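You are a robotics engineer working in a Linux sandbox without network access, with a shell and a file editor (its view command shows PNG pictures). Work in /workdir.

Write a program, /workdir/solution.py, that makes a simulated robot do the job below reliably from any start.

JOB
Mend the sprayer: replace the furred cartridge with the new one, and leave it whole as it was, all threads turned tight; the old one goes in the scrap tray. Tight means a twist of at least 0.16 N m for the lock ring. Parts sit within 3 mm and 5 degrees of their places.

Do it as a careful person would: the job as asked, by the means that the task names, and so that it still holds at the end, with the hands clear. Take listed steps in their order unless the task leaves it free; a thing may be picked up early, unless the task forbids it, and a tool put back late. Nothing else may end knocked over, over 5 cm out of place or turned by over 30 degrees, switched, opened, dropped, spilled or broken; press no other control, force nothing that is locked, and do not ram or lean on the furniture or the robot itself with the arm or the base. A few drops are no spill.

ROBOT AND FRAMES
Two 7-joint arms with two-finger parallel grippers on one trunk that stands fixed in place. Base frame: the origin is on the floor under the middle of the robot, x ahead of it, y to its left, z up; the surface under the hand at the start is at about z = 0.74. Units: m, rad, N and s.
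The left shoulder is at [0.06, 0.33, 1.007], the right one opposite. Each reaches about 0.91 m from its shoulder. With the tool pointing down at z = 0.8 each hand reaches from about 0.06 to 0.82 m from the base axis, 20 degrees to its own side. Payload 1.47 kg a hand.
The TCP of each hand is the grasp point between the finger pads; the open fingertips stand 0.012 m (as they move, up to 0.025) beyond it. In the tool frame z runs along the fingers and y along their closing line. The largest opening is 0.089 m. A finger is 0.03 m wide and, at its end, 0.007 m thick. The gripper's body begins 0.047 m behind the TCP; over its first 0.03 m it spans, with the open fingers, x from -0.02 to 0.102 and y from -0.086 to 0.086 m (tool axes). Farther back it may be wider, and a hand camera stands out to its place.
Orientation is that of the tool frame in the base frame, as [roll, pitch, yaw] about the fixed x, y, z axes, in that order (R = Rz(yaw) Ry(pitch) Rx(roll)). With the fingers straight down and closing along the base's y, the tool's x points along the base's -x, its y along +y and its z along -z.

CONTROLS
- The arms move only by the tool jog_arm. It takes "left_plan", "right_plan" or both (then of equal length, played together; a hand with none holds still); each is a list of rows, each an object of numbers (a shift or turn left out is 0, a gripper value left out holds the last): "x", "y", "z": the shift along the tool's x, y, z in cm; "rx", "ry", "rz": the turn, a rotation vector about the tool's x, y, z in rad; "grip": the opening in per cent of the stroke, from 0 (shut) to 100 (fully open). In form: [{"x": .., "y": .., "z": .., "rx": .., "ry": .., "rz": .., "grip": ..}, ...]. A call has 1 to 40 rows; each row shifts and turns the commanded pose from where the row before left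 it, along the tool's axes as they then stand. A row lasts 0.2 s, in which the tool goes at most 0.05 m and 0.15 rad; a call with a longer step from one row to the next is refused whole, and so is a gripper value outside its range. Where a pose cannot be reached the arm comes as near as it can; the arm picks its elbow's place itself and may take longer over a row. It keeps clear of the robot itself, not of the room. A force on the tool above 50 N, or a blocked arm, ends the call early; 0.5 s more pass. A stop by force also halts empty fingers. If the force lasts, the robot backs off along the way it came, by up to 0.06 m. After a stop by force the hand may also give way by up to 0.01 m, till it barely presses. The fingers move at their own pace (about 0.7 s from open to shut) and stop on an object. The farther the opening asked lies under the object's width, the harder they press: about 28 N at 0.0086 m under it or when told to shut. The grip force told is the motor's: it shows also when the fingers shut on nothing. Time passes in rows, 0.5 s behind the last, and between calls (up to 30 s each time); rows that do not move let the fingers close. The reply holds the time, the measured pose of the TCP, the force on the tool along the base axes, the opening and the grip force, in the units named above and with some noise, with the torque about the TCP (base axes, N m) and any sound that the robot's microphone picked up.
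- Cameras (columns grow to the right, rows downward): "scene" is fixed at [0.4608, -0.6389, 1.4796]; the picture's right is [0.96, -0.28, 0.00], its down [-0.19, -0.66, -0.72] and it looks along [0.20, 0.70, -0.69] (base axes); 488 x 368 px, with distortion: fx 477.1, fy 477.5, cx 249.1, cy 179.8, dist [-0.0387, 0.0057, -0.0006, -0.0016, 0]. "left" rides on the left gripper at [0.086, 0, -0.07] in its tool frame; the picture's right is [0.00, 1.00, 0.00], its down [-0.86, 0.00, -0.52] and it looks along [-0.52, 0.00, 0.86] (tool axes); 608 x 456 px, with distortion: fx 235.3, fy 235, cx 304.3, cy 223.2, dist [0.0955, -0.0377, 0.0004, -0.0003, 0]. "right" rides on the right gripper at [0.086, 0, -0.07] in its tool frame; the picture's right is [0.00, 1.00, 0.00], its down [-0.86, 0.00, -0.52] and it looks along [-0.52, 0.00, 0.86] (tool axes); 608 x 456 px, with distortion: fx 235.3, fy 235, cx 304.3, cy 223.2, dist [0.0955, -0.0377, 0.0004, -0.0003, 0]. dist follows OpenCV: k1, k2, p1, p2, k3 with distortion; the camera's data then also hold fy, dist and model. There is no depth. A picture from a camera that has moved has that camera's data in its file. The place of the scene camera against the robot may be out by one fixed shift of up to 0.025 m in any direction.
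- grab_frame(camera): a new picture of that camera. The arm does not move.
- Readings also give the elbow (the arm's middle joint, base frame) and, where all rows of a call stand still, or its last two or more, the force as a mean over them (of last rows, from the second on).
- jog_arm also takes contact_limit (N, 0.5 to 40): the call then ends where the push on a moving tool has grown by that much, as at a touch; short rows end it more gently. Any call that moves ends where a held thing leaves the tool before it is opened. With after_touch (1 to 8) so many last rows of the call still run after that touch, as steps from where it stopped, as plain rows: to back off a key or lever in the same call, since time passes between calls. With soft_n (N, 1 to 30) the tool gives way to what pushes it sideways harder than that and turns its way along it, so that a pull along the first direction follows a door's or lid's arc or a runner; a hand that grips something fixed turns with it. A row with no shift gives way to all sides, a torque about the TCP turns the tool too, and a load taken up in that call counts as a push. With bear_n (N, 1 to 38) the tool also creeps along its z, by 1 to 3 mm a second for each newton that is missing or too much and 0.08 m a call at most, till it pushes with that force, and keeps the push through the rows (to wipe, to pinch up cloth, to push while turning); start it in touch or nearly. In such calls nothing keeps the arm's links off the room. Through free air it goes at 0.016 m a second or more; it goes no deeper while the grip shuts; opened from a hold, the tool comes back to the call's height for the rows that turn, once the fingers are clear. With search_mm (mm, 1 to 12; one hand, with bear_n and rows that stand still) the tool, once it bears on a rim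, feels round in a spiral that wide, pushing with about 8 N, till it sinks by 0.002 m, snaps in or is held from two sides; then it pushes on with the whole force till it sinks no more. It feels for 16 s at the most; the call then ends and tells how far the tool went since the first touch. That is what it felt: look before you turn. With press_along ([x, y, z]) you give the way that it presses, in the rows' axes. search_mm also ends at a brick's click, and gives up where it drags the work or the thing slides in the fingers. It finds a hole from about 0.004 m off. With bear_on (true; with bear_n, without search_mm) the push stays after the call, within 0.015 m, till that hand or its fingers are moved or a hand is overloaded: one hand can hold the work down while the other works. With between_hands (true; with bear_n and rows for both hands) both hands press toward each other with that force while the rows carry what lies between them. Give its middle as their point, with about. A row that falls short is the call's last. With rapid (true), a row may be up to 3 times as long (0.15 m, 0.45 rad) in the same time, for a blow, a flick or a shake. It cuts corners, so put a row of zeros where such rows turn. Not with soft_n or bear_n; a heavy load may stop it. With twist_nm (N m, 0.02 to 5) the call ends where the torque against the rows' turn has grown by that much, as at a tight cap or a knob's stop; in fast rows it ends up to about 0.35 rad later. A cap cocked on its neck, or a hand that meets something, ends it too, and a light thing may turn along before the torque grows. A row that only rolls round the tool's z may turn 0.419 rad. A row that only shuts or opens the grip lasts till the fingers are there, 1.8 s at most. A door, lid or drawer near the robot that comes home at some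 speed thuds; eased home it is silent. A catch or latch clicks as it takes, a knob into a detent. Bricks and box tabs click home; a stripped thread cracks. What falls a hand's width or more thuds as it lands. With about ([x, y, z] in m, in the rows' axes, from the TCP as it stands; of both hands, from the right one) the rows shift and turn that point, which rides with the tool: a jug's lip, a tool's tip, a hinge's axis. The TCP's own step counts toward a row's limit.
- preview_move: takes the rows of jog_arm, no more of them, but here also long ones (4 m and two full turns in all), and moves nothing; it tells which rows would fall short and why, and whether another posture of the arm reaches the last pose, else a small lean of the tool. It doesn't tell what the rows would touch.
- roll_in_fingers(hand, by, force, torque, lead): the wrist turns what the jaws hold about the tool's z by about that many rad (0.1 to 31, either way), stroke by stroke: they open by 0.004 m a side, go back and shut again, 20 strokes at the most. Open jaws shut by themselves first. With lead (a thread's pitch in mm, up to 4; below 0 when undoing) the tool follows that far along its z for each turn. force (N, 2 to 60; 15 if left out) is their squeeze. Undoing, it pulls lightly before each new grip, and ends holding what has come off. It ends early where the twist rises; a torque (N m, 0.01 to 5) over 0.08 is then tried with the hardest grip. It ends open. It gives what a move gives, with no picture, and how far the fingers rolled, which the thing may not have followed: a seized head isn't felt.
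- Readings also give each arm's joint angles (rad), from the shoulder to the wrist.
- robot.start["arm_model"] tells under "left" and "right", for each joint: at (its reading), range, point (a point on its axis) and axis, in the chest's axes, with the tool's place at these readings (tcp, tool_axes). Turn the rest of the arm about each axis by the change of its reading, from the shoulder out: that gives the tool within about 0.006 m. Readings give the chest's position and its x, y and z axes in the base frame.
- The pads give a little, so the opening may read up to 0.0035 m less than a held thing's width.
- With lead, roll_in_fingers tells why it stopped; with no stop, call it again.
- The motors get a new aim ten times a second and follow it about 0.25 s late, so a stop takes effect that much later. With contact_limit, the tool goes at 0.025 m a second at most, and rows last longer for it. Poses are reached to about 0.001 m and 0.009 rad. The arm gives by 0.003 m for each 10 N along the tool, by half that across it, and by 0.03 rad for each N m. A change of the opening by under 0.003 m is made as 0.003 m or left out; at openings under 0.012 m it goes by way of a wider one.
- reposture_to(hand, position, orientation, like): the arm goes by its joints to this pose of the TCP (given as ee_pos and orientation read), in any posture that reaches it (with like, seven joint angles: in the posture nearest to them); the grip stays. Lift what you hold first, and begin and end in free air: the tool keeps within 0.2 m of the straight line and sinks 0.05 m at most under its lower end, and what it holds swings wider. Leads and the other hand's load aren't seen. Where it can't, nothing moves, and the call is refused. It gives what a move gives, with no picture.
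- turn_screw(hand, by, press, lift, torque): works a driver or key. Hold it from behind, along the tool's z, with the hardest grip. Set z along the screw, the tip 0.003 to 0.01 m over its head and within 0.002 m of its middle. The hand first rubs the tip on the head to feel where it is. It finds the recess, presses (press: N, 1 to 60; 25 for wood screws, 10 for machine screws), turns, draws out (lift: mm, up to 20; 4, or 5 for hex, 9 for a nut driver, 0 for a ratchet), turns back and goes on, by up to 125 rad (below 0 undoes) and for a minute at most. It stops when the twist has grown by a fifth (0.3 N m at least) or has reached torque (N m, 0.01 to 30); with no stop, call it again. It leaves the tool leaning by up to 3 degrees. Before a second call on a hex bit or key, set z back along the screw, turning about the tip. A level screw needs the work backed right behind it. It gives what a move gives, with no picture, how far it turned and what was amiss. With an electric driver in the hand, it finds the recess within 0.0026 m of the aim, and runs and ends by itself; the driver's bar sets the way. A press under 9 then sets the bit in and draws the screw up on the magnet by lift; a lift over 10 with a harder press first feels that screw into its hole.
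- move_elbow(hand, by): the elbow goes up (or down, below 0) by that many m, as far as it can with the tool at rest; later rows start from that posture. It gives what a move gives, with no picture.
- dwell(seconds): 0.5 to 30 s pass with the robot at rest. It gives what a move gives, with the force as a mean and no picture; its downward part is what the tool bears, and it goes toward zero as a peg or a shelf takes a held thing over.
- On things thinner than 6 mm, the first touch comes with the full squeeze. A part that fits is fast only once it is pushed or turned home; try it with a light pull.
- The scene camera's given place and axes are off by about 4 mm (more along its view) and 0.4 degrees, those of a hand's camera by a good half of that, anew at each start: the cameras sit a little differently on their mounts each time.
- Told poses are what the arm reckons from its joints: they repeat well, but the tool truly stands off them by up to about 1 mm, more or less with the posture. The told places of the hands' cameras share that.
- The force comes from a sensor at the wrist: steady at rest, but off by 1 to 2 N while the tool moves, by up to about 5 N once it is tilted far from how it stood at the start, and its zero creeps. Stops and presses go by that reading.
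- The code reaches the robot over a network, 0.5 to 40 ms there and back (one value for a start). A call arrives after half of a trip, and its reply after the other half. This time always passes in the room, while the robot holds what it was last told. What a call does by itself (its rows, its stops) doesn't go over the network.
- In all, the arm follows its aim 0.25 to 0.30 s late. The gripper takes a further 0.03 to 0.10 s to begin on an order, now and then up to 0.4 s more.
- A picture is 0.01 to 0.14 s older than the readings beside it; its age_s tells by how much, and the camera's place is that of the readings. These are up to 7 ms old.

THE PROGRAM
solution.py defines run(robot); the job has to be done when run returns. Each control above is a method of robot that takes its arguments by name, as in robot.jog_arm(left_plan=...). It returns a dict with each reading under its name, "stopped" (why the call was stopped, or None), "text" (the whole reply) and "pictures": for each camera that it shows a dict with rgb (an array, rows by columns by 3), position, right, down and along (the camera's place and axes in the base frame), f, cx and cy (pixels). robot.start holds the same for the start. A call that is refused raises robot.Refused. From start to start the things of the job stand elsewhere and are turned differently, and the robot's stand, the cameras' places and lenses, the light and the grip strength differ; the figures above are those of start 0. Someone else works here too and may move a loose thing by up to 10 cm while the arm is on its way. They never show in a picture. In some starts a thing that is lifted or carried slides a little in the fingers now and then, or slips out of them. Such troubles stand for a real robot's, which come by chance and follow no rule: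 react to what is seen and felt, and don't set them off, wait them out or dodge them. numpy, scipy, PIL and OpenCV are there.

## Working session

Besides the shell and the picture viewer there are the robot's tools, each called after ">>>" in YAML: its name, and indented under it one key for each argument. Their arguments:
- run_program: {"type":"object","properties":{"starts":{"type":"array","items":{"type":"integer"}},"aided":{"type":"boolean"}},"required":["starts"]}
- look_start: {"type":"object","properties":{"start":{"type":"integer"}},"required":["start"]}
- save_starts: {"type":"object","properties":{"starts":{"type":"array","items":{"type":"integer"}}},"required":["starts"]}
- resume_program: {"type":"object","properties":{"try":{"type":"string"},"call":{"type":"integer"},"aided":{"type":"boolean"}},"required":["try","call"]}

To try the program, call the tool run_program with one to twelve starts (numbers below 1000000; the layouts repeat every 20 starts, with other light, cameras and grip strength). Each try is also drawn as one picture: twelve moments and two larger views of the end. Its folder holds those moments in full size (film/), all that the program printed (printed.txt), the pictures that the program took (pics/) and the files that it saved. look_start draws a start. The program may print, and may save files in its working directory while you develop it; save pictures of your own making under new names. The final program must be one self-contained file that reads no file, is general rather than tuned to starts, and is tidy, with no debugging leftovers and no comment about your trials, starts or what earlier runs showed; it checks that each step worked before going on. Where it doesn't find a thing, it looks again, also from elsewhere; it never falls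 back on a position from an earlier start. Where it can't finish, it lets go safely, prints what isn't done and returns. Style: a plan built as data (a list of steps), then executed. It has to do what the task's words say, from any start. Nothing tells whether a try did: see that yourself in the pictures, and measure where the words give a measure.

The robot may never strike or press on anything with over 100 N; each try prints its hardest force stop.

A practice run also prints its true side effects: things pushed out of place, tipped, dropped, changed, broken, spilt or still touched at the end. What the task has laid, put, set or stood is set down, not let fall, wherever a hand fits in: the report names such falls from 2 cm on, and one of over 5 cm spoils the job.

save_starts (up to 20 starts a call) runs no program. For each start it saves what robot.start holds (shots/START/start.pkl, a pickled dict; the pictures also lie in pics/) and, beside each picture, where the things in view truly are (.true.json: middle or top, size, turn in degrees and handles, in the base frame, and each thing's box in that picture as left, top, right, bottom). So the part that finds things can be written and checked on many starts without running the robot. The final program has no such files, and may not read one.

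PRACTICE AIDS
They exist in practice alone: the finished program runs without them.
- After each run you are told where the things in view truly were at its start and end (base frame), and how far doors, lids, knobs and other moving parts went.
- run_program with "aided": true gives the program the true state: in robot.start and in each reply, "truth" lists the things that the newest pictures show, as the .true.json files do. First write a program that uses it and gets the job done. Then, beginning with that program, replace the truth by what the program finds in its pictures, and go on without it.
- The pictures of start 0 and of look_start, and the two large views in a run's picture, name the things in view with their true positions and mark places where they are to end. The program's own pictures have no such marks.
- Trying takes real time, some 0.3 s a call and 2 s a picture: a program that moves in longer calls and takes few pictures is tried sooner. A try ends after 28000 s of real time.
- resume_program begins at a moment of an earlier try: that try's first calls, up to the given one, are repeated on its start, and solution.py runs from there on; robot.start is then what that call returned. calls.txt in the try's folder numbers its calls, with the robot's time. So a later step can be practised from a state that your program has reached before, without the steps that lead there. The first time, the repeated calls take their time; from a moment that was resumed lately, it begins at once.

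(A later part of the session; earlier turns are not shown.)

```bash
cd /workdir; cat src/c_hand.py; cat dev/wrap.py; cat dev/build.sh
```

```text
# ------------------------------------------------------------------------------------ moving

DOWN = np.diag([-1.0, 1.0, -1.0])
STROKE = 0.0887           # the fingers' full opening
HIGH = TABLE + 0.15       # an empty hand travels and looks at this height
MAX_ROLL = 2.7            # the wrist's range to either side, with a reserve
MAX_TILT = 1.05           # tilted further, the wrist comes too near the table
MIN_TILT = -0.52          # tilted further the other way, the camera does

# What a hand holds: the part, its middle and axis in the tool's frame, and the grip's width.
Load = namedtuple("Load", "part centre axis width")


class Trouble(Exception):
    """Something went amiss that a new look and another try may put right."""


class GiveUp(Exception):
    """The job can't be finished."""


def wrap(angle):
    return (angle + np.pi) % (2 * np.pi) - np.pi


def orientation(heading, tilt):
    """Fingers down and the camera toward heading; tilt swings the fingers that way too."""
    return turn(UP * (heading + np.pi)) @ turn([0, tilt, 0]) @ DOWN


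def finger_length(opening):
    """How far the fingertips stand beyond the TCP."""
    return np.interp(opening, [0.02, 0.034, 0.048, 0.059, STROKE], [0.025, 0.0245, 0.0228, 0.0215, 0.012])


def finger_points(opening, side):
    """The corners of one finger and its linkage in the tool's frame."""
    half, tip = opening / 2, finger_length(opening)
    rows = ((tip, half), (tip, half + 0.008), (0, half + 0.015), (-0.02, half), (-0.025, half + 0.035))
    return np.array([(x, side * y, z) for z, y in rows for x in (-0.015, 0, 0.015)])


def hand_points(opening, load=None):
    """Points on the underside of the gripper, and of what it holds, in the tool's frame."""
    body = [(x, y, -0.047) for x in np.linspace(-0.02, 0.102, 7) for y in np.linspace(-0.086, 0.086, 9)]
    circle = level(np.arange(12) * np.pi / 6)
    points = [finger_points(opening, -1), finger_points(opening, 1), body]
    points += [0.05 * circle - UP * back for back in (0.1, 0.15, 0.2)]
    if load:
        rim = load.part.radius * unit(np.cross(load.axis, circle + [0.01, 0.01, 0.3]))
        points += [load.centre + end * load.part.height * load.axis + rim for end in (-0.5, 0.5)]
    return np.vstack(points)


class Hand:
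    """One arm: its readings, the pose that it was last told, its camera and its load."""

    def __init__(self, robot, side):
        self.robot, self.side = robot, side
        model = robot.start["arm_model"][side]
        self.shoulder = np.add(robot.start["chest position"], model["point"][0])
        self.roll_sign = -np.sign(np.dot(model["axis"][6], model["tool_axes"][2]))
        self.mount = np.zeros(6)
        self.load = None
        self.read(robot.start)
        self.aim = self.position, self.rotation

    def read(self, reply):
        def reading(name):
            return np.array(reply[f"{self.side}_{name}"], float)

        self.position = reading("ee_pos")
        self.rotation = Rotation.from_euler("xyz", reading("orientation")).as_matrix()
        self.width = float(reading("width"))
        self.twist = reading("ft_torque")[2]
        self.roll = self.roll_sign * reading("joint angles")[6]

    def heading(self, point):
        return np.arctan2(point[1] - self.shoulder[1], point[0] - self.shoulder[0])

    def stance(self, point, tilt=0.0, roll=0.0):
        """The orientation at point with the camera on the far side, where the wrist is at ease."""
        return orientation(self.heading(point), tilt) @ turn(-UP * roll)

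    def reaches(self, point, rotation):
        """Whether the wrist's joint stays within the arm's length of the shoulder."""
        wrist = rotation.T @ (point - self.shoulder) - 0.247 * UP
        return 0.25 < np.hypot(np.hypot(wrist[0], wrist[1]) - 0.076, wrist[2]) < 0.634

    def tilt_for(self, point):
        """The least tilt with which the hand gets to point, or infinity."""
        return next((tilt for tilt in np.arange(8) * 0.1 if self.reaches(point, self.stance(point, tilt))), np.inf)

    def jog(self, rows, **options):
        reply = self.robot.jog_arm(**{self.side + "_plan": rows}, **options)
        self.read(reply)
        return reply

    def line(self, point, rotation, step):
        """Poses from the present aim to this one, turning the way that the wrist's range allows."""
        start, first = self.aim
        yaw = np.arctan2(rotation[1, 1], rotation[0, 1]) - np.arctan2(first[1, 1], first[0, 1])
        roll = self.roll - self.heading(point) + self.heading(start)
        yaw = wrap(roll + yaw) - roll
        rest = Rotation.from_matrix(first.T @ turn(-UP * yaw) @ rotation).as_rotvec()
        count = max(1, np.linalg.norm(point - start) / step, (abs(yaw) + np.linalg.norm(rest)) / 0.14)
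        return [(start + (point - start) * t, turn(UP * yaw * t) @ first @ turn(rest * t))
                for t in np.linspace(0, 1, int(np.ceil(count)) + 1)]

    def follow(self, poses, **options):
        """Play poses that begin at the present aim.  Tells whether a touch or a twist stopped them."""
        rows = []
        for (a, before), (b, after) in zip(poses, poses[1:]):
            step = [*(100 * before.T @ (b - a)), *Rotation.from_matrix(before.T @ after).as_rotvec()]
            rows.append(dict(zip(("x", "y", "z", "rx", "ry", "rz"), map(float, step))))
        for i in range(0, len(rows), 40):
            reply = self.jog(rows[i:i + 40], **options)
            short = "out of reach" in reply["text"]
            if reply["stopped"] or short:
                break
        point, rotation = poses[-1]
        if reply["stopped"] or short:
            self.aim = self.position, self.rotation
        elif options:
            self.aim = point, rotation
        else:
            # The rows are relative, so the measured pose keeps the reckoned aim from drifting.
            miss = self.position - point
            twist = Rotation.from_matrix(self.rotation @ rotation.T).as_rotvec()
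            self.aim = (point + miss * (1 if np.linalg.norm(miss) > 0.002 else 0.3),
                        turn(twist * (1 if np.linalg.norm(twist) > 0.012 else 0.2)) @ rotation)
        if self.load and self.width < 0.5 * self.load.width:
            part, self.load = self.load.part, None
            raise Trouble(f"the {part.name} slipped out of the fingers")
        if short or (reply["stopped"] and not options):
            raise Trouble(f"the {self.side} hand didn't get there: {reply['stopped'] or 'out of reach'}")
        return bool(reply["stopped"])

    def move(self, point, rotation=None, step=0.035):
        self.follow(self.line(point, self.aim[1] if rotation is None else rotation, step))

    def settle(self, point, rotation=None):
        """Move, and make good what is left over."""
        rotation = self.aim[1] if rotation is None else rotation
        for _ in range(3):
            self.move(point, rotation, 0.02)
            if np.linalg.norm(self.position - point) < 0.0007:
                return

    def feel(self, height, force):
        """Go slowly up or down to height.  Tells whether something resisted with that force."""
        point, rotation = self.aim
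        return self.follow(self.line(at(point, height), rotation, 0.003), contact_limit=force)

    def rise(self, height=HIGH):
        if self.aim[0][2] < height - 0.003:
            self.move(at(self.aim[0], height), step=0.025)

    def travel(self, point, rotation):
        """Go to a pose over the top of everything."""
        self.rise()
        if point[2] < HIGH:
            self.move(at(point, HIGH), rotation)
        self.move(point, rotation)

    def rest(self):
        point = at(self.shoulder + [0.3, 0.08 * np.sign(self.shoulder[1]), 0], TABLE + 0.26)
        self.travel(point, self.stance(point))

    def grip(self, opening):
        self.jog([{"grip": float(np.clip(100 * opening / STROKE, 0, 100))}])

    def release(self, opening):
        self.load = None
        self.grip(opening)
        if np.linalg.norm(self.position - self.aim[0]) > 0.002:
            self.aim = self.position, self.rotation

    def look(self):
        """A new picture, in which the fingers and the gripper's body are marked as hiding the view."""
        view = View(self.robot.grab_frame(camera=self.side)["pictures"][self.side], self.mount)
        if not self.load:
            body = np.array([(x, y, -0.047) for x in (-0.02, 0.045) for y in (-0.086, 0.086)])
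            for solid in (finger_points(self.width, -1), finger_points(self.width, 1), body):
                pixels = view.project(self.position + solid @ self.rotation.T)
                pixels = np.vstack([pixels, [[pixels[-1, 0], len(view.clear)], [pixels[-3, 0], len(view.clear)]]])
                cv2.fillConvexPoly(view.clear, cv2.convexHull(pixels.astype(np.int32)), 0)
            view.clear = cv2.erode(view.clear, np.ones((9, 9)))
        return view

    def look_twice(self, spot):
        """Two views of spot: from straight above it, then with the fingers over it."""
        tilt = min(self.tilt_for(at(spot, HIGH)), 0.7)
        rotation = self.stance(spot, tilt)
        if self.width < 0.075:
            self.rise()
            self.grip(STROKE)
        views = []
        for back in (0.075, 0.0):
            self.travel(at(spot - back * level(self.heading(spot)), HIGH), rotation)
            views.append(self.look())
        return views

    def held_pose(self):
        return self.position + self.rotation @ self.load.centre, self.rotation @ self.load.axis

    def check_load(self, slack):
        """Measure where the part sits in the fingers, and tell how sure that is."""
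        pose = polish(self.load.part, [self.look()], *self.held_pose(), slack)
        self.load = self.load._replace(centre=self.rotation.T @ (pose.centre - self.position),
                                       axis=self.rotation.T @ pose.axis)
        return pose.score


# ---- development wrapper
import pickle, time, traceback, sys
np.set_printoptions(precision=4, suppress=True, linewidth=200)
_log=open('dev.txt','w'); _LOG=[]; _T={}; _now=[0]
def _p(*a): print('%6.1f'%_now[0],*a,file=_log,flush=True)
_print=print
def print(*a,**k):
    _print(*a,**k)
    if 'file' not in k: _p('PRINT',*a)
def _true(name):
    t=_T.get(name); return None if t is None else (np.array(t.get('centre',t.get('top'))),t.get('tilt'))
class _Proxy:
    def __init__(s,r): s.r=r; s.start=r.start; s.Refused=r.Refused; s.n=0
    def jog_arm(s,**k):
        r=s.r.jog_arm(**k); s.n+=1; _now[0]=r['t']; side='left' if 'left_plan' in k else 'right'
        extra=[l for l in r['text'].split('\n') if not l.startswith(('left_','right_','chest','t:')) and 'joints allow' not in l and 'as much as was asked' not in l]
        if extra: _p('#%d'%s.n,side[0],r[side+'_ee_pos'],'F',r[side+'_contact_force'],'w',r[side+'_width'],[e[:130] for e in extra])
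        s.last=r
        return r
    def grab_frame(s,camera):
        r=s.r.grab_frame(camera=camera); s.n+=1; pc=r['pictures'][camera]
        _T.clear(); _T.update({t['name']:t for t in r.get('truth') or []})
        f='d%03d.png'%len(_LOG); cv2.imwrite(f,pc['rgb'][:,:,::-1]); h=_J[0].hands[camera=='right']
        _LOG.append(dict(tag=sys._getframe(2).f_code.co_name,name=_step[0],side=camera,file=f,cam={k:v for k,v in pc.items() if k!='rgb'},p=h.position,R=h.rotation,w=h.width,truth=dict(_T),mount=h.mount,n=s.n))
        pickle.dump(_LOG,open('log.pkl','wb'))
        return r
_J=[None]; _step=['']
def _spy(cls,name,after=None,before=None):
    f=getattr(cls,name)
    def g(self,*a,**k):
        if before: before(self,*a,**k)
        r=f(self,*a,**k)
        if after: after(self,r,*a,**k)
        return r
    g.__name__=name; setattr(cls,name,g)
def _err(part,c):
    t=_true(part.name); return 'unseen' if t is None else 'err %s tilt %s'%(np.round((c-t[0])*1000,1),t[1])
_spy(Job,'__init__',after=lambda s,r,*a:_J.__setitem__(0,s))
_spy(Job,'carry_out',before=lambda s,st,part:(_step.__setitem__(0,describe(st,part)),_p('==',describe(st,part),'call',s.hands[0].robot.n,'cpu %.0f'%time.process_time())))
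_spy(Job,'inspect',after=lambda s,r,part,spot,*a:_p('inspect',len(_LOG)-1,s.hand.side[0],part.name,spot[:2],*((r.centre,'lean %.0f score %.2f'%(np.degrees(lean(r.axis)),r.score),_err(part,r.centre)) if r else ('NONE',_true(part.name)))))
_spy(Hand,'check_load',after=lambda s,r,*a:_p('load',len(_LOG)-1,np.round(s.load.centre*1000,1),np.round(s.load.axis,2),'w',s.width,'score %.2f'%r,_err(s.load.part,s.held_pose()[0])))
_spy(Job,'pick',before=lambda s,part,pose,g,*a:_p('pick',g.hand.side[0],g.point,'tilt %.2f roll %.2f'%(g.tilt,wrap(np.arctan2(g.rotation[1,0],g.rotation[0,0])-g.hand.heading(g.point)))))
_spy(Job,'set_down',before=lambda s,spot,R:_p('set_down',spot,'tilt %.2f'%lean(-R[:,2])))
_spy(Hand,'feel',after=lambda s,r,h,f:_p('feel',f,'short %.1f'%((s.position[2]-h)*1000),r))
_spy(Job,'turn_ring',after=lambda s,r,*a,**k:_p('stroke',a,r))
_spy(Job,'snug',after=lambda s,r:_p('snug',r,s.hand.roll))
_spy(Job,'take_off',before=None)
_run=run
def run(robot):
    if 'FAULTS' in globals(): FAULTS(robot)
    try: _run(_Proxy(robot))
    except Exception: _p(traceback.format_exc()); _print(traceback.format_exc()[-700:])
    j=_J[0]; _p('head',j.head,'axes',list(j.axis.values()),'mounts',[h.mount for h in j.hands],'plate',j.plate,'tray',j.tray)
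#!/bin/bash
cd /workdir; cat src/a_parts.py src/b_vision.py src/c_hand.py src/d_job.py "$@" > solution.py; python3 -m py_compile solution.py && wc -l solution.py
```

```bash
cd /workdir; cat src/d_job.py
```

```text
# ----------------------------------------------------------------------------------- the job

STACK = (NEW, SWIRL, ROSE, LOCK, BUMPER)     # the head, from the inside out
SURE = 0.5                                   # the least score of a part that counts as seen
PITCH, THREAD = 0.002, 0.005                 # the lock ring's thread: pitch and length
TIGHT = 0.25                                 # N m; the job asks for 0.16 at least
# Where a hand looks over the table from: ahead of its shoulder, inward of it, and its tilt.
LOOKOUTS = ((0.40, 0.20, 0.6), (0.26, 0.20, 0.35), (0.42, -0.06, 0.5))

Grip = namedtuple("Grip", "hand point rotation tilt opening squeeze width")


def standing(part, axis):
    return lean(axis) < 0.5 or (part.two_way and lean(-axis) < 0.5)


def slant(part, axis):
    """The tilt of the hand that would stand a part upright, given its axis in the tool's frame."""
    angle = np.arctan2(axis[0], -axis[2])
    return (angle + 1.0) % np.pi - 1.0 if part.two_way else (angle + 1.0) % (2 * np.pi) - 1.0


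def resting_tilt(part, angle):
    """The tilt at which to let go of a part held at that slant, and how the part then rests.

    That is 0 for upright (a squat part drops onto its foot from a good way off), 1 for on its
    side and 2 for upside down.
    """
    if MIN_TILT - 0.1 < angle < MAX_TILT + 0.6 * np.arctan2(2 * part.radius, part.height):
        return min(angle, MAX_TILT), 0
    for quarters in (1, 2, 3):
        tilt = wrap(angle - quarters * np.pi / 2)
        if MIN_TILT - 0.1 < tilt < MAX_TILT + 0.2:
            return min(tilt, MAX_TILT), 2 - quarters % 2
    return wrap(angle + np.pi / 2), 1


class Job:
    """What is known of the scene, and the steps of the plan."""

    def __init__(self, robot):
        self.hands = [Hand(robot, "left"), Hand(robot, "right")]
        self.hand = None          # the hand that is out over the table
        self.worker = None        # the hand that works on the head, fingers straight down
        self.axis = {}            # the head's axis as each hand reckons it
        self.head = None
        self.places = {}          # where each part was last seen
        self.fitted = [OLD, SWIRL, ROSE, LOCK, BUMPER]
        self.overview = []
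        self.plate = self.tray = None
        self.blocked = []         # spots where a finger or a part came down on something

    # Looking

    def use(self, hand):
        if self.hand not in (None, hand):
            self.hand.rest()
        self.hand = hand
        return hand

    def nearest_hand(self, spot):
        """The hand that is best placed to look at spot."""
        return min(self.hands, key=lambda hand: hand.tilt_for(at(spot, HIGH)) - 0.25 * (hand is self.hand))

    def look_over(self, lookouts):
        views = []
        for hand in sorted(self.hands, key=lambda hand: hand is not self.hand):
            self.use(hand).rise()
            hand.grip(0.0)
            for ahead, inward, tilt in lookouts:
                point = at(hand.shoulder + [ahead, -inward * np.sign(hand.shoulder[1]), 0], TABLE + 0.3)
                hand.travel(point, hand.stance(point, tilt))
                views.append(hand.look())
            hand.grip(STROKE)
        return views

    def table(self):
        """The spots of the table that a hand can get to."""
        spots = grid(np.array([0.55, 0.0, 0.0]), 0.7, 0.005).reshape(-1, 3)
        near = np.min([apart(spots, hand.shoulder) for hand in self.hands], 0) < 0.8
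        return spots[near & (spots[:, 0] > 0.2) & (spots[:, 0] < (0.9 if self.head is None else self.head[0] + 0.19))]

    def inspect(self, part, spot, hand=None):
        """Look closely at spot.  The part's pose if it is there, else None."""
        hand = self.use(hand or self.nearest_hand(spot))
        views = hand.look_twice(spot)
        seated = part.seat + part.height / 2
        if apart(spot, self.head) < 0.04:
            axis = self.axis[hand]
            pose = polish(part, views, at(axis, seated + 0.001), UP, (0.0007, 0.0007, 0.004, 0.02))
            if pose.score < SURE + 0.1:
                askew = detect(part, views, axis, 0.012, [(seated + up, UP) for up in np.arange(1, 9) * 0.005])
                pose = askew if askew.score > pose.score + 0.05 else pose
        else:
            pose = detect(part, views, spot, 0.03, rests(part, 12))
        if pose.score < SURE:
            return None
        if part.two_way and pose.axis[2] < 0:
            pose = pose._replace(axis=-pose.axis)
        self.places[part] = pose.centre
        return pose

    def find(self, part, hand=None):
        """The part's pose: where it was, else wherever a search of the table turns it up."""
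        pose = self.inspect(part, self.places[part], hand) if part in self.places else None
        if pose:
            return pose
        self.places.pop(part, None)
        views = []
        for lookouts in (LOOKOUTS[:1], LOOKOUTS[1:]):
            views += self.look_over(lookouts)
            for spot in likely_spots(part, views, self.table(), rests(part, 4), 3 * len(lookouts)):
                pose = self.inspect(part, spot)
                if pose:
                    return pose
        pose = self.inspect(part, self.head)
        if not pose:
            raise GiveUp(f"the {part.name} is nowhere to be seen")
        return pose

    def find_tray(self):
        """The middle of the scrap tray, from a look straight down on it."""
        for lookouts in ((), LOOKOUTS[:1], LOOKOUTS):
            if lookouts:
                red = patch(self.look_over(lookouts), RED, at(self.head, TABLE + 0.02), 0.55)
                self.tray = rectangle(red) if len(red) > 150 else None
            if self.tray is not None:
                spot = at(self.tray.mean(0), HIGH)
                views = self.use(self.nearest_hand(spot)).look_twice(spot)
                red = patch(views[:1], RED, at(spot, TABLE + 0.028), 0.2)
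                if len(red) > 400:
                    self.tray = rectangle(red)
                    return at(self.tray.mean(0), TABLE)
        raise GiveUp("the scrap tray is nowhere to be seen")

    def on_head(self, pose):
        return apart(pose.centre, self.head) < 0.03 and pose.centre[2] > TABLE + 0.06

    def proud(self, part, pose):
        """How far the part stands over its seat; infinite unless it sits straight on the head."""
        straight = apart(pose.centre, self.axis[self.hand]) < 0.003 and lean(pose.axis) < 0.08
        return pose.centre[2] - part.height / 2 - part.seat if straight and self.on_head(pose) else np.inf

    # Room to move

    def top(self):
        """The height of the head as it now stands."""
        return max(part.seat + part.height for part in self.fitted + [BORE])

    def obstacles(self, but):
        """What stands on the table, as columns: x, y, radius and height."""
        columns = [(*self.head[:2], 0.03, self.top())]
        for corners, height in ((self.plate, TABLE + 0.055), (self.tray, TABLE + 0.03)):
            if corners is not None:
                columns += [(*(a + (b - a) * t), 0.005, height)
                            for a, b in zip(corners, np.roll(corners, 1, 0)) for t in np.arange(16) / 16]
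        columns += [(*place[:2], max(part.radius, part.height / 2), place[2] + max(part.radius, part.height / 2))
                    for part, place in self.places.items() if part is not but]
        return np.array(columns + [(*spot[:2], 0.004, TABLE + 0.02) for spot in self.blocked])

    @staticmethod
    def headroom(points, columns, margin):
        """The least height of points over the columns that they come within margin of."""
        over = apart(points[:, None], columns) < columns[:, 2] + margin
        return np.where(over, points[:, 2:] - columns[:, 3], 1.0).min()

    def free_spot(self, hand, tilt, within):
        """A bare spot near the head where the hand can set down its load, and the orientation there."""
        part = hand.load.part
        spots = grid(at(self.head, TABLE), 0.4, 0.005)
        cost = apart(spots, self.head) + clutter(self.overview, spots, 0.05 + 0.03 * (abs(tilt) > 0.4))
        cost += (apart(spots, hand.shoulder) > within) + (spots[..., 0] > self.head[0] + 0.02)
        spots, columns = spots.reshape(-1, 3), self.obstacles(part)
        points = hand_points(min(hand.width + 0.025, STROKE), hand.load)
        for spot in spots[np.argsort(cost.ravel())[:4000:3]]:
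            rotation = hand.stance(spot, tilt)
            placed = points @ rotation.T
            point = spot - at(rotation @ hand.load.centre, placed[:, 2].min())
            if (np.all(apart(spot, columns) > columns[:, 2] + 0.055)
                    and self.headroom(point + placed, columns, 0.012) > 0.005
                    and all(arm.reaches(at(point, z), arm.stance(point, angle))
                            for arm, angle in ((hand, tilt), (self.worker, 0)) for z in (point[2], HIGH))):
                return spot, rotation
        raise GiveUp(f"there is no room to set down the {part.name}")

    # Handling

    def grips(self, hand, part, pose, goal):
        """The ways for this hand to take the part, with their costs; toward goal if there is one."""
        upright, on_head = standing(part, pose.axis), self.on_head(pose)
        on_side = abs(pose.axis[2]) < 0.7
        by_wall = part is BUMPER and not on_head and not on_side
        width = 0.009 if by_wall else 2 * part.radius
        opening = 0.024 if by_wall else min(width + 0.022, STROKE)
        outward, columns = hand.heading(pose.centre), self.obstacles(part)
        along = np.arctan2(pose.axis[1], pose.axis[0])
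        headings = along + np.array([0, np.pi]) if on_side else outward + np.arange(-6, 7) * 0.4
        foot = pose.centre[2] - (part.radius if on_side else part.height / 2)
        for heading in headings:
            roll = abs(wrap(heading - outward))
            for tilt in (MIN_TILT, MIN_TILT / 2, 0, 0.1, 0.2, 0.3, 0.4, 0.5):
                rotation = orientation(heading, tilt)
                if by_wall:
                    point = at(pose.centre + 0.025 * rotation[:, 1], foot + part.height + 0.0155)
                elif upright:
                    point = at(pose.centre, foot + part.hold + 0.01 * abs(tilt))
                else:
                    tip = finger_length(width)
                    low = foot + 0.002 + tip * np.cos(tilt) + 0.015 * abs(np.sin(tilt))
                    point = pose.centre - rotation[:, 2] * max((low - pose.centre[2]) / np.cos(tilt), tip - 0.009)
                ends = [(point, rotation), (at(point, HIGH), rotation)]
                if goal is not None:
                    ends.append((at(goal, HIGH), hand.stance(goal, tilt)))
                if roll > MAX_ROLL or not all(hand.reaches(*end) for end in ends):
                    continue
                if upright or goal is not None:
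                    cost = 2 * abs(tilt) + (tilt < 0)
                else:
                    angle = slant(part, rotation.T @ pose.axis)
                    rest_tilt, way = resting_tilt(part, angle)
                    cost = 2 * way + (angle - rest_tilt) * (way == 0) + 0.2 * abs(tilt)
                cost += 0.2 * roll + 0.3 * (hand is not self.worker)
                if not on_head:
                    room = self.headroom(point + hand_points(opening) @ rotation.T, columns, 0.004)
                    cost += (room < 0.002) * (3 - 50 * room)
                squeeze = width - 0.01 if part is BUMPER and on_head else 0.0
                yield cost, Grip(hand, point, rotation, tilt, opening, squeeze, width)

    def best_grip(self, part, pose, goal=None, hands=None):
        ways = [way for hand in hands or self.hands for way in self.grips(hand, part, pose, goal)]
        return min(ways, key=lambda way: way[0])[1] if ways else None

    def pick(self, part, pose, grip, goal=None):
        """Take the part, measure how it sits in the fingers, and lift it free."""
        hand = grip.hand
        if hand is not self.hand:
            pose = self.inspect(part, pose.centre, hand)
            grip = pose and self.best_grip(part, pose, goal, [hand])
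            if not grip:
                raise Trouble(f"the {hand.side} hand can't take the {part.name}")
        on_head = self.on_head(pose)
        hand.travel(at(grip.point, max(HIGH, grip.point[2] + 0.02)), grip.rotation)
        hand.grip(grip.opening)
        clear = pose.centre[2] + max(part.radius, part.height / 2) + 0.03
        hand.settle(at(grip.point, min(clear, hand.aim[0][2])), grip.rotation)
        if hand.feel(grip.point[2], 6) and hand.position[2] > grip.point[2] + 0.004:
            if not on_head:
                self.blocked += [hand.position + side * (grip.opening / 2 + 0.004) * hand.rotation[:, 1] for side in (-1, 1)]
            raise Trouble(f"the fingers came down on something by the {part.name}")
        hand.settle(grip.point, grip.rotation)
        hand.grip(grip.squeeze)
        if abs(hand.width - grip.width) > 0.005 and not (part is BUMPER and hand.width > 0.012):
            hand.release(grip.opening)
            raise Trouble(f"the fingers missed the {part.name}")
        centre = hand.rotation.T @ (pose.centre - hand.position)
        centre[1] = (grip.rotation.T @ (pose.centre - grip.point))[1]
        hand.load = Load(part, centre, hand.rotation.T @ pose.axis, grip.width)
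        hand.check_load((0.0007, 0.0007, 0.0004, 0.01))
        if on_head:
            if hand.feel(hand.position[2] + 0.014, 35 if part is BUMPER else 10):
                hand.move(grip.point)
                hand.release(grip.opening)
                return False
            self.fitted = [other for other in self.fitted if other is not part]
        return True

    def carry(self, spot, rotation):
        """Bring the load over spot, no higher than what lies in the way calls for."""
        hand = self.hand
        part = hand.load.part
        points, columns = hand_points(hand.width, hand.load), self.obstacles(part)
        poses = hand.line(spot - rotation @ hand.load.centre, rotation, 0.015)
        heights = []
        for point, turned in poses:
            placed = at(point, 0) + points @ turned.T
            heights.append(max(TABLE + 0.04 - placed[:, 2].min(), 0.016 - self.headroom(placed, columns, 0.015)))
        steps = np.arange(len(poses))
        heights = np.max(np.array(heights) - 0.02 * abs(steps[:, None] - steps), 1)
        try:
            hand.move(at(hand.aim[0], heights[0]), step=0.015)
            hand.follow([hand.aim] + [(at(point, z), turned) for (point, turned), z in zip(poses[1:], heights[1:])])
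        finally:
            self.places[part] = hand.position

    def set_down(self, spot, rotation):
        """Carry the load to spot, lower it till it touches, and let go."""
        hand = self.hand
        load = hand.load
        self.carry(spot, rotation)
        self.places[load.part] = at(spot, TABLE + load.part.height / 2)
        bottom = TABLE - (hand_points(hand.width, load) @ rotation.T)[:, 2].min()
        hand.feel(bottom - 0.004, 4)
        early = hand.position[2] - bottom
        if early > 0.009:
            before = hand.held_pose()[0][2]
            hand.check_load((0.001, 0.001, 0.01, 0.05))
            if early - (before - hand.held_pose()[0][2]) > 0.009:
                self.blocked.append(spot)
                raise Trouble(f"the {load.part.name} came down on something")
        hand.release(min(max(hand.width, load.width) + 0.022, STROKE))
        hand.rise()

    def park_load(self):
        """Set the load down on the bare table, the right way up as far as one turn can do that."""
        hand = self.hand
        tilt, way = resting_tilt(hand.load.part, slant(hand.load.part, hand.load.axis))
        self.set_down(*self.free_spot(hand, tilt if abs(tilt) > 0.05 else 0, 0.55 if way else 0.8))

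    def park(self, part, pose):
        grip = self.best_grip(part, pose)
        if not grip:
            raise GiveUp(f"the {part.name} is out of reach")
        if self.pick(part, pose, grip):
            self.park_load()
        elif part is LOCK:
            self.turn_ring(-2 * MAX_ROLL, THREAD)
        else:
            raise Trouble(f"the {part.name} doesn't come off")

    def insert(self):
        """Lower the load straight onto the head and let go."""
        hand = self.hand
        part, axis = hand.load.part, self.axis[hand]
        tilt = slant(part, hand.load.axis)
        rotation = hand.stance(axis, tilt if abs(tilt) > 0.03 else 0)
        self.carry(axis, rotation)
        score = hand.check_load((0.0004, 0.0004, 0.005, 0.02))
        if score < SURE - 0.1 or lean(hand.held_pose()[1]) > 0.06:
            raise Trouble(f"the {part.name} has shifted in the fingers")
        offset = rotation @ hand.load.centre - UP * part.height / 2
        hand.settle(at(axis, self.top() + 0.006) - offset, rotation)
        depth = part.seat + (THREAD if part is LOCK else 0) - 0.003 - offset[2]
        if part is BUMPER:
            depth = self.top() + 0.001 + finger_length(hand.width)
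        for _ in range(3):
            if not hand.feel(depth, 10) or hand.position[2] < depth + 0.005:
                break
        if hand.position[2] > depth + 0.005:
            hand.check_load((0.0004, 0.0004, 0.005, 0.02))
            if hand.held_pose()[0][2] - part.height / 2 > self.top() - 0.003:
                raise Trouble(f"the {part.name} doesn't go in")
        hand.release(hand.width + (0.013 if part is BUMPER else 0.022))
        hand.rise()

    def take_ring(self, roll, height):
        """Grip the lock ring anew, with the wrist at that roll and the ring so high over its seat."""
        hand = self.use(self.worker)
        point = at(self.axis[hand], LOCK.seat + LOCK.hold + height)
        rotation = hand.stance(point, 0, roll)
        hand.grip(2 * LOCK.radius + 0.018)
        if hand.position[2] > point[2] + 0.01:
            hand.travel(at(point, HIGH), rotation)
        hand.settle(point, rotation)
        idle = hand.twist
        hand.grip(0.0)
        if abs(hand.width - 2 * LOCK.radius) > 0.005:
            hand.release(STROKE)
            raise Trouble("the fingers missed the lock ring")
        return idle

    def turn_ring(self, angle, height, **options):
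        """One stroke along the thread, tightening if angle is above 0.  Tells how far, and if it stopped."""
        self.take_ring(angle / 2, height)
        hand = self.hand
        (point, rotation), roll = hand.aim, hand.roll
        lead = np.clip(angle / (2 * np.pi) * PITCH, height - THREAD - 0.0005, height + 0.0005)
        stopped = hand.follow([(point - UP * lead * t, turn(-UP * angle * t) @ rotation)
                               for t in np.linspace(0, 1, int(abs(angle) / 0.14) + 2)], **options)
        hand.release(2 * LOCK.radius + 0.018)
        return abs(hand.roll - roll), stopped

    def snug(self):
        """Turn the lock ring on in small steps.  Tells whether the twist got to TIGHT."""
        idle = self.take_ring(0.5, 0.0)
        hand, twists = self.hand, [0.0]
        while len(twists) < 30 and np.mean(twists[-2:]) < TIGHT:
            point, rotation = hand.aim
            hand.follow([hand.aim, (point, turn(-UP * 0.04) @ rotation)], twist_nm=1.0)
            twists.append(hand.twist - idle)
        hand.release(2 * LOCK.radius + 0.018)
        return np.mean(twists[-2:]) >= TIGHT

    # The steps.  Each looks first; it returns True if its aim is met, else it acts and is called again.

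    def survey(self, _):
        """Find the head and the trays, and note where the table is bare."""
        for hand in self.hands:
            hand.rest()
        seat = [(BUMPER.seat + BUMPER.height / 2, UP)]
        for lookouts in (LOOKOUTS[:2], LOOKOUTS[2:]):
            self.overview += self.look_over(lookouts)
            for spot in likely_spots(BUMPER, self.overview, self.table(), seat, 2):
                views = self.use(self.nearest_hand(spot)).look_twice(spot)
                pose = detect(BUMPER, views[1:], spot, 0.03, seat)
                if pose.score > SURE + 0.1:
                    self.head = pose.centre
                    break
            if self.head is not None:
                break
        else:
            raise GiveUp("the sprayer is nowhere to be seen")
        self.worker = min(self.hands, key=lambda hand: hand.tilt_for(at(self.head, HIGH + 0.015)))
        self.places = {part: self.head for part in self.fitted}
        plate = patch(self.overview, DARK_GREEN, at(self.head, TABLE + 0.005), 0.18)
        red = patch(self.overview, RED, at(self.head, TABLE + 0.02), 0.55)
        self.plate = rectangle(plate) if len(plate) > 50 else None
        self.tray = rectangle(red) if len(red) > 150 else None
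        for spot in likely_spots(NEW, self.overview, self.table(), rests(NEW, 4), 1):
            self.places[NEW] = at(spot, TABLE + NEW.height / 2)
        return True

    def calibrate(self, _):
        """Work out how each camera sits, and the head's axis, from views of the bumper from all round."""
        height = BUMPER.seat + BUMPER.height / 2
        rim = BUMPER.radius * level(np.arange(4) * np.pi / 2) + UP * BUMPER.height / 2
        for hand in sorted(self.hands, key=lambda hand: hand is self.worker):
            tilt = hand.tilt_for(at(self.head, HIGH + 0.015))
            if tilt == np.inf:
                self.axis[hand] = self.head
                continue
            views = self.use(hand).look_twice(self.head)
            for roll in (-2.4, -1.2, 1.2, 2.4):
                hand.move(at(self.head, HIGH - 0.005), hand.stance(self.head, tilt, roll))
                views.append(hand.look())
            point = at(self.head - 0.08 * level(hand.heading(self.head)), HIGH + 0.07)
            hand.rise(HIGH + 0.01)
            hand.move(point, hand.stance(point, tilt))
            views.append(hand.look())
            poses = [detect(BUMPER, [view], self.head, 0.018, [(height, UP)]) for view in views]
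            seen = [(view, view.project(pose.centre + rim)) for view, pose in zip(views, poses) if pose.score > SURE]
            if len(seen) < 5:
                raise Trouble(f"the {hand.side} camera doesn't show the bumper well")

            def misfit(x):
                hand.mount[:] = x[2:]
                errors = [view.project(at(x, height) + rim) - pixels for view, pixels in seen]
                return np.r_[np.ravel(errors) / 0.7, x[2:5] / 0.003, x[5:] / 0.004]

            best = least_squares(misfit, np.r_[self.head[:2], hand.mount], x_scale=0.003, loss="soft_l1").x
            hand.mount[:] = best[2:]
            self.axis[hand] = at(best, height)
        self.head = self.axis[self.worker]
        return True

    def take_off(self, part):
        pose = self.find(part, self.worker if part in self.fitted else None)
        if not self.on_head(pose):
            self.fitted = [other for other in self.fitted if other is not part]
            return True
        self.park(part, pose)

    def unscrew(self, part):
        pose = self.find(part, self.worker)
        height = self.proud(part, pose)
        if height > THREAD - 0.0012:
            return True
        height = height if height > 0.0025 else 0.0
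        for _ in range(int(np.ceil((THREAD - height) / PITCH * np.pi / MAX_ROLL))):
            height += self.turn_ring(-2 * MAX_ROLL, height)[0] / (2 * np.pi) * PITCH

    def scrap(self, part):
        tray = self.find_tray()
        pose = self.find(part)
        if cv2.pointPolygonTest(self.tray.astype(np.float32), tuple(pose.centre[:2]), True) > 0:
            return True
        grip = self.best_grip(part, pose, tray)
        if not grip:
            self.park(part, pose)
        elif self.pick(part, pose, grip, tray):
            self.set_down(tray, self.hand.stance(tray, grip.tilt))

    def fit(self, part):
        pose = self.find(part)
        if self.proud(part, pose) < {LOCK: THREAD + 0.004, BUMPER: 0.006}.get(part, 0.003):
            self.fitted += [part] * (part not in self.fitted)
            return True
        self.fitted = [other for other in self.fitted if other is not part]
        grip = None
        if standing(part, pose.axis) and not self.on_head(pose):
            grip = self.best_grip(part, pose, self.head, None if part is NEW else [self.worker])
        if not grip or (grip.tilt and part is not NEW):
            self.park(part, pose)
        elif self.pick(part, pose, grip, self.head):
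            self.insert()

    def tighten(self, part):
        height = THREAD
        for _ in range(7):
            angle, stopped = self.turn_ring(2 * MAX_ROLL, height, twist_nm=0.09)
            height = max(0.0, height - angle / (2 * np.pi) * PITCH)
            if stopped and self.snug():
                if self.proud(part, self.find(part, self.worker)) < 0.003:
                    return True
                self.turn_ring(-2 * MAX_ROLL, height)
                raise Trouble("the lock ring went tight before it was home")
        raise Trouble("the lock ring doesn't go tight")

    def press(self, part):
        hand = self.use(self.worker)
        point = at(self.axis[hand], part.seat + part.height + 0.03)
        hand.travel(at(point, HIGH), hand.stance(point))
        hand.grip(2 * part.radius - 0.012)
        hand.settle(point)
        snapped = "snap" in hand.jog([{"z": 0.0}] * 14, bear_n=24, soft_n=2)["text"]
        hand.jog([{"z": -0.5}] * 2)
        hand.aim = hand.position, hand.rotation
        return self.proud(part, self.find(part, hand)) < (0.003 if snapped else 0.001)

    def clear_hands(self, _):
        self.hand.rest()
        return True

    # Running the plan

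    def recover(self):
        """Leave the hand empty and above everything."""
        hand = self.hand
        for _ in range(3):
            try:
                if hand and hand.load:
                    self.park_load()
                if hand:
                    if hand.width > 0.004:
                        hand.release(min(hand.width + 0.015, STROKE))
                    hand.rise()
                return
            except Trouble as trouble:
                print(f"  {trouble}")

    def carry_out(self, step, part):
        for _ in range(8):
            try:
                if step(self, part):
                    return
            except Trouble as trouble:
                print(f"  {trouble}; trying again")
                self.recover()
        raise GiveUp("too many tries")


PLAN = (
    (Job.survey, None),
    (Job.calibrate, None),
    (Job.take_off, BUMPER),
    (Job.unscrew, LOCK),
    (Job.take_off, LOCK),
    (Job.take_off, ROSE),
    (Job.take_off, SWIRL),
    (Job.scrap, OLD),
    (Job.fit, NEW),
    (Job.fit, SWIRL),
    (Job.fit, ROSE),
    (Job.fit, LOCK),
    (Job.tighten, LOCK),
    (Job.fit, BUMPER),
    (Job.press, BUMPER),
    (Job.clear_hands, None),
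)


def describe(step, part):
    return step.__name__.replace("_", " ") + (f" the {part.name}" if part else "")


def run(robot):
    job = Job(robot)
    for number, (step, part) in enumerate(PLAN):
        try:
            job.carry_out(step, part)
        except (GiveUp, robot.Refused) as reason:
            print(f"Stopped: {reason}.  Not done: {'; '.join(describe(*entry) for entry in PLAN[number:])}.")
            job.recover()
            return
    print("The sprayer is mended.")
```

```bash
cd /workdir; dev/build.sh dev/wrap.py
```

```text
1201 solution.py
```

>>> run_program:
  starts: [0,1]
  aided: true

```text
start 0: the program ran to its end; ended at 668 s after 419 calls; force stops 0; side effects: none; picture: runs/016_start0/film.png
truly, at the start (base frame, m): new cartridge middle [0.518, 0.165, 0.764], turned -97.0 degrees; spray rose middle [0.62, 0.03, 0.84], turned -90.0 degrees; lock ring middle [0.62, 0.03, 0.827], turned -90.0 degrees; rubber bumper middle [0.62, 0.03, 0.84], turned -90.0 degrees; spray scrap top [0.64, -0.21, 0.744], turned -90.0 degrees; white parts tray middle [0.593, 0.236, 0.746], turned -97.0 degrees; scrap tray middle [0.64, -0.21, 0.755], turned -90.0 degrees
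truly, at the end (base frame, m): new cartridge middle [0.62, 0.03, 0.818], turned -105.0 degrees; swirl ring middle [0.621, 0.031, 0.829], turned -90.0 degrees; spray rose middle [0.412, -0.119, 0.75], turned 129.0 degrees; lock ring middle [0.505, -0.036, 0.758], turned 107.0 degrees; rubber bumper middle [0.625, 0.181, 0.756], turned -77.0 degrees; furred cartridge middle [0.64, -0.209, 0.764], turned -112.0 degrees; spray scrap top [0.64, -0.21, 0.744], turned -90.0 degrees; scrap tray middle [0.64, -0.21, 0.755], turned -90.0 degrees; white parts tray middle [0.593, 0.236, 0.746], turned -97.0 degrees; sprayer leaflet middle [0.916, -0.109, 0.873], turned -85.0 degrees
  the spray rose came down on something; trying again
  the spray rose came down on something
  the spray rose came down on something
  the spray rose came down on something
  the spray rose slipped out of the fingers; trying again
  the fingers missed the spray rose; trying again
  the fingers missed the spray rose; trying again
  the fingers missed the spray rose; trying again
  the fingers missed the spray rose; trying again
  the fingers missed the spray rose; trying again
Stopped: too many tries.  Not done: fit the spray rose; fit the lock ring; tighten the lock ring; fit the rubber bumper; press the rubber bumper; clear hands.

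start 1: the program ran to its end; ended at 680 s after 419 calls; force stops 0; side effects: none; picture: runs/016_start1/film.png
truly, at the start (base frame, m): new cartridge middle [0.5, 0.196, 0.764], turned -78.0 degrees; spray rose middle [0.62, 0.03, 0.84], turned -90.0 degrees; lock ring middle [0.62, 0.03, 0.827], turned -90.0 degrees; rubber bumper middle [0.62, 0.03, 0.84], turned -90.0 degrees; spray scrap top [0.64, -0.21, 0.744], turned -90.0 degrees; white parts tray middle [0.548, 0.287, 0.746], turned -78.0 degrees; scrap tray middle [0.64, -0.21, 0.755], turned -90.0 degrees
truly, at the end (base frame, m): spray rose middle [0.62, 0.03, 0.84], turned -92.0 degrees; lock ring middle [0.62, 0.03, 0.827], turned -54.0 degrees; rubber bumper middle [0.62, 0.03, 0.84], turned -91.0 degrees; furred cartridge middle [0.639, -0.21, 0.764], turned -111.0 degrees; spray scrap top [0.64, -0.21, 0.744], turned -90.0 degrees; white parts tray middle [0.548, 0.287, 0.746], turned -78.0 degrees; scrap tray middle [0.64, -0.21, 0.755], turned -90.0 degrees
  the left hand didn't get there: stopped in row 1 (left hand): the held thing left the tool; the commanded pose is now the measured one; trying again
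  the left hand didn't get there: stopped in row 1 (left hand): the held thing left the tool; the commanded pose is now the measured one; trying again
  the left hand didn't get there: stopped in row 1 (left hand): the held thing left the tool; the commanded pose is now the measured one; trying again
  the left hand didn't get there: stopped in row 1 (left hand): the held thing left the tool; the commanded pose is now the measured one; trying again
The sprayer is mended.
```

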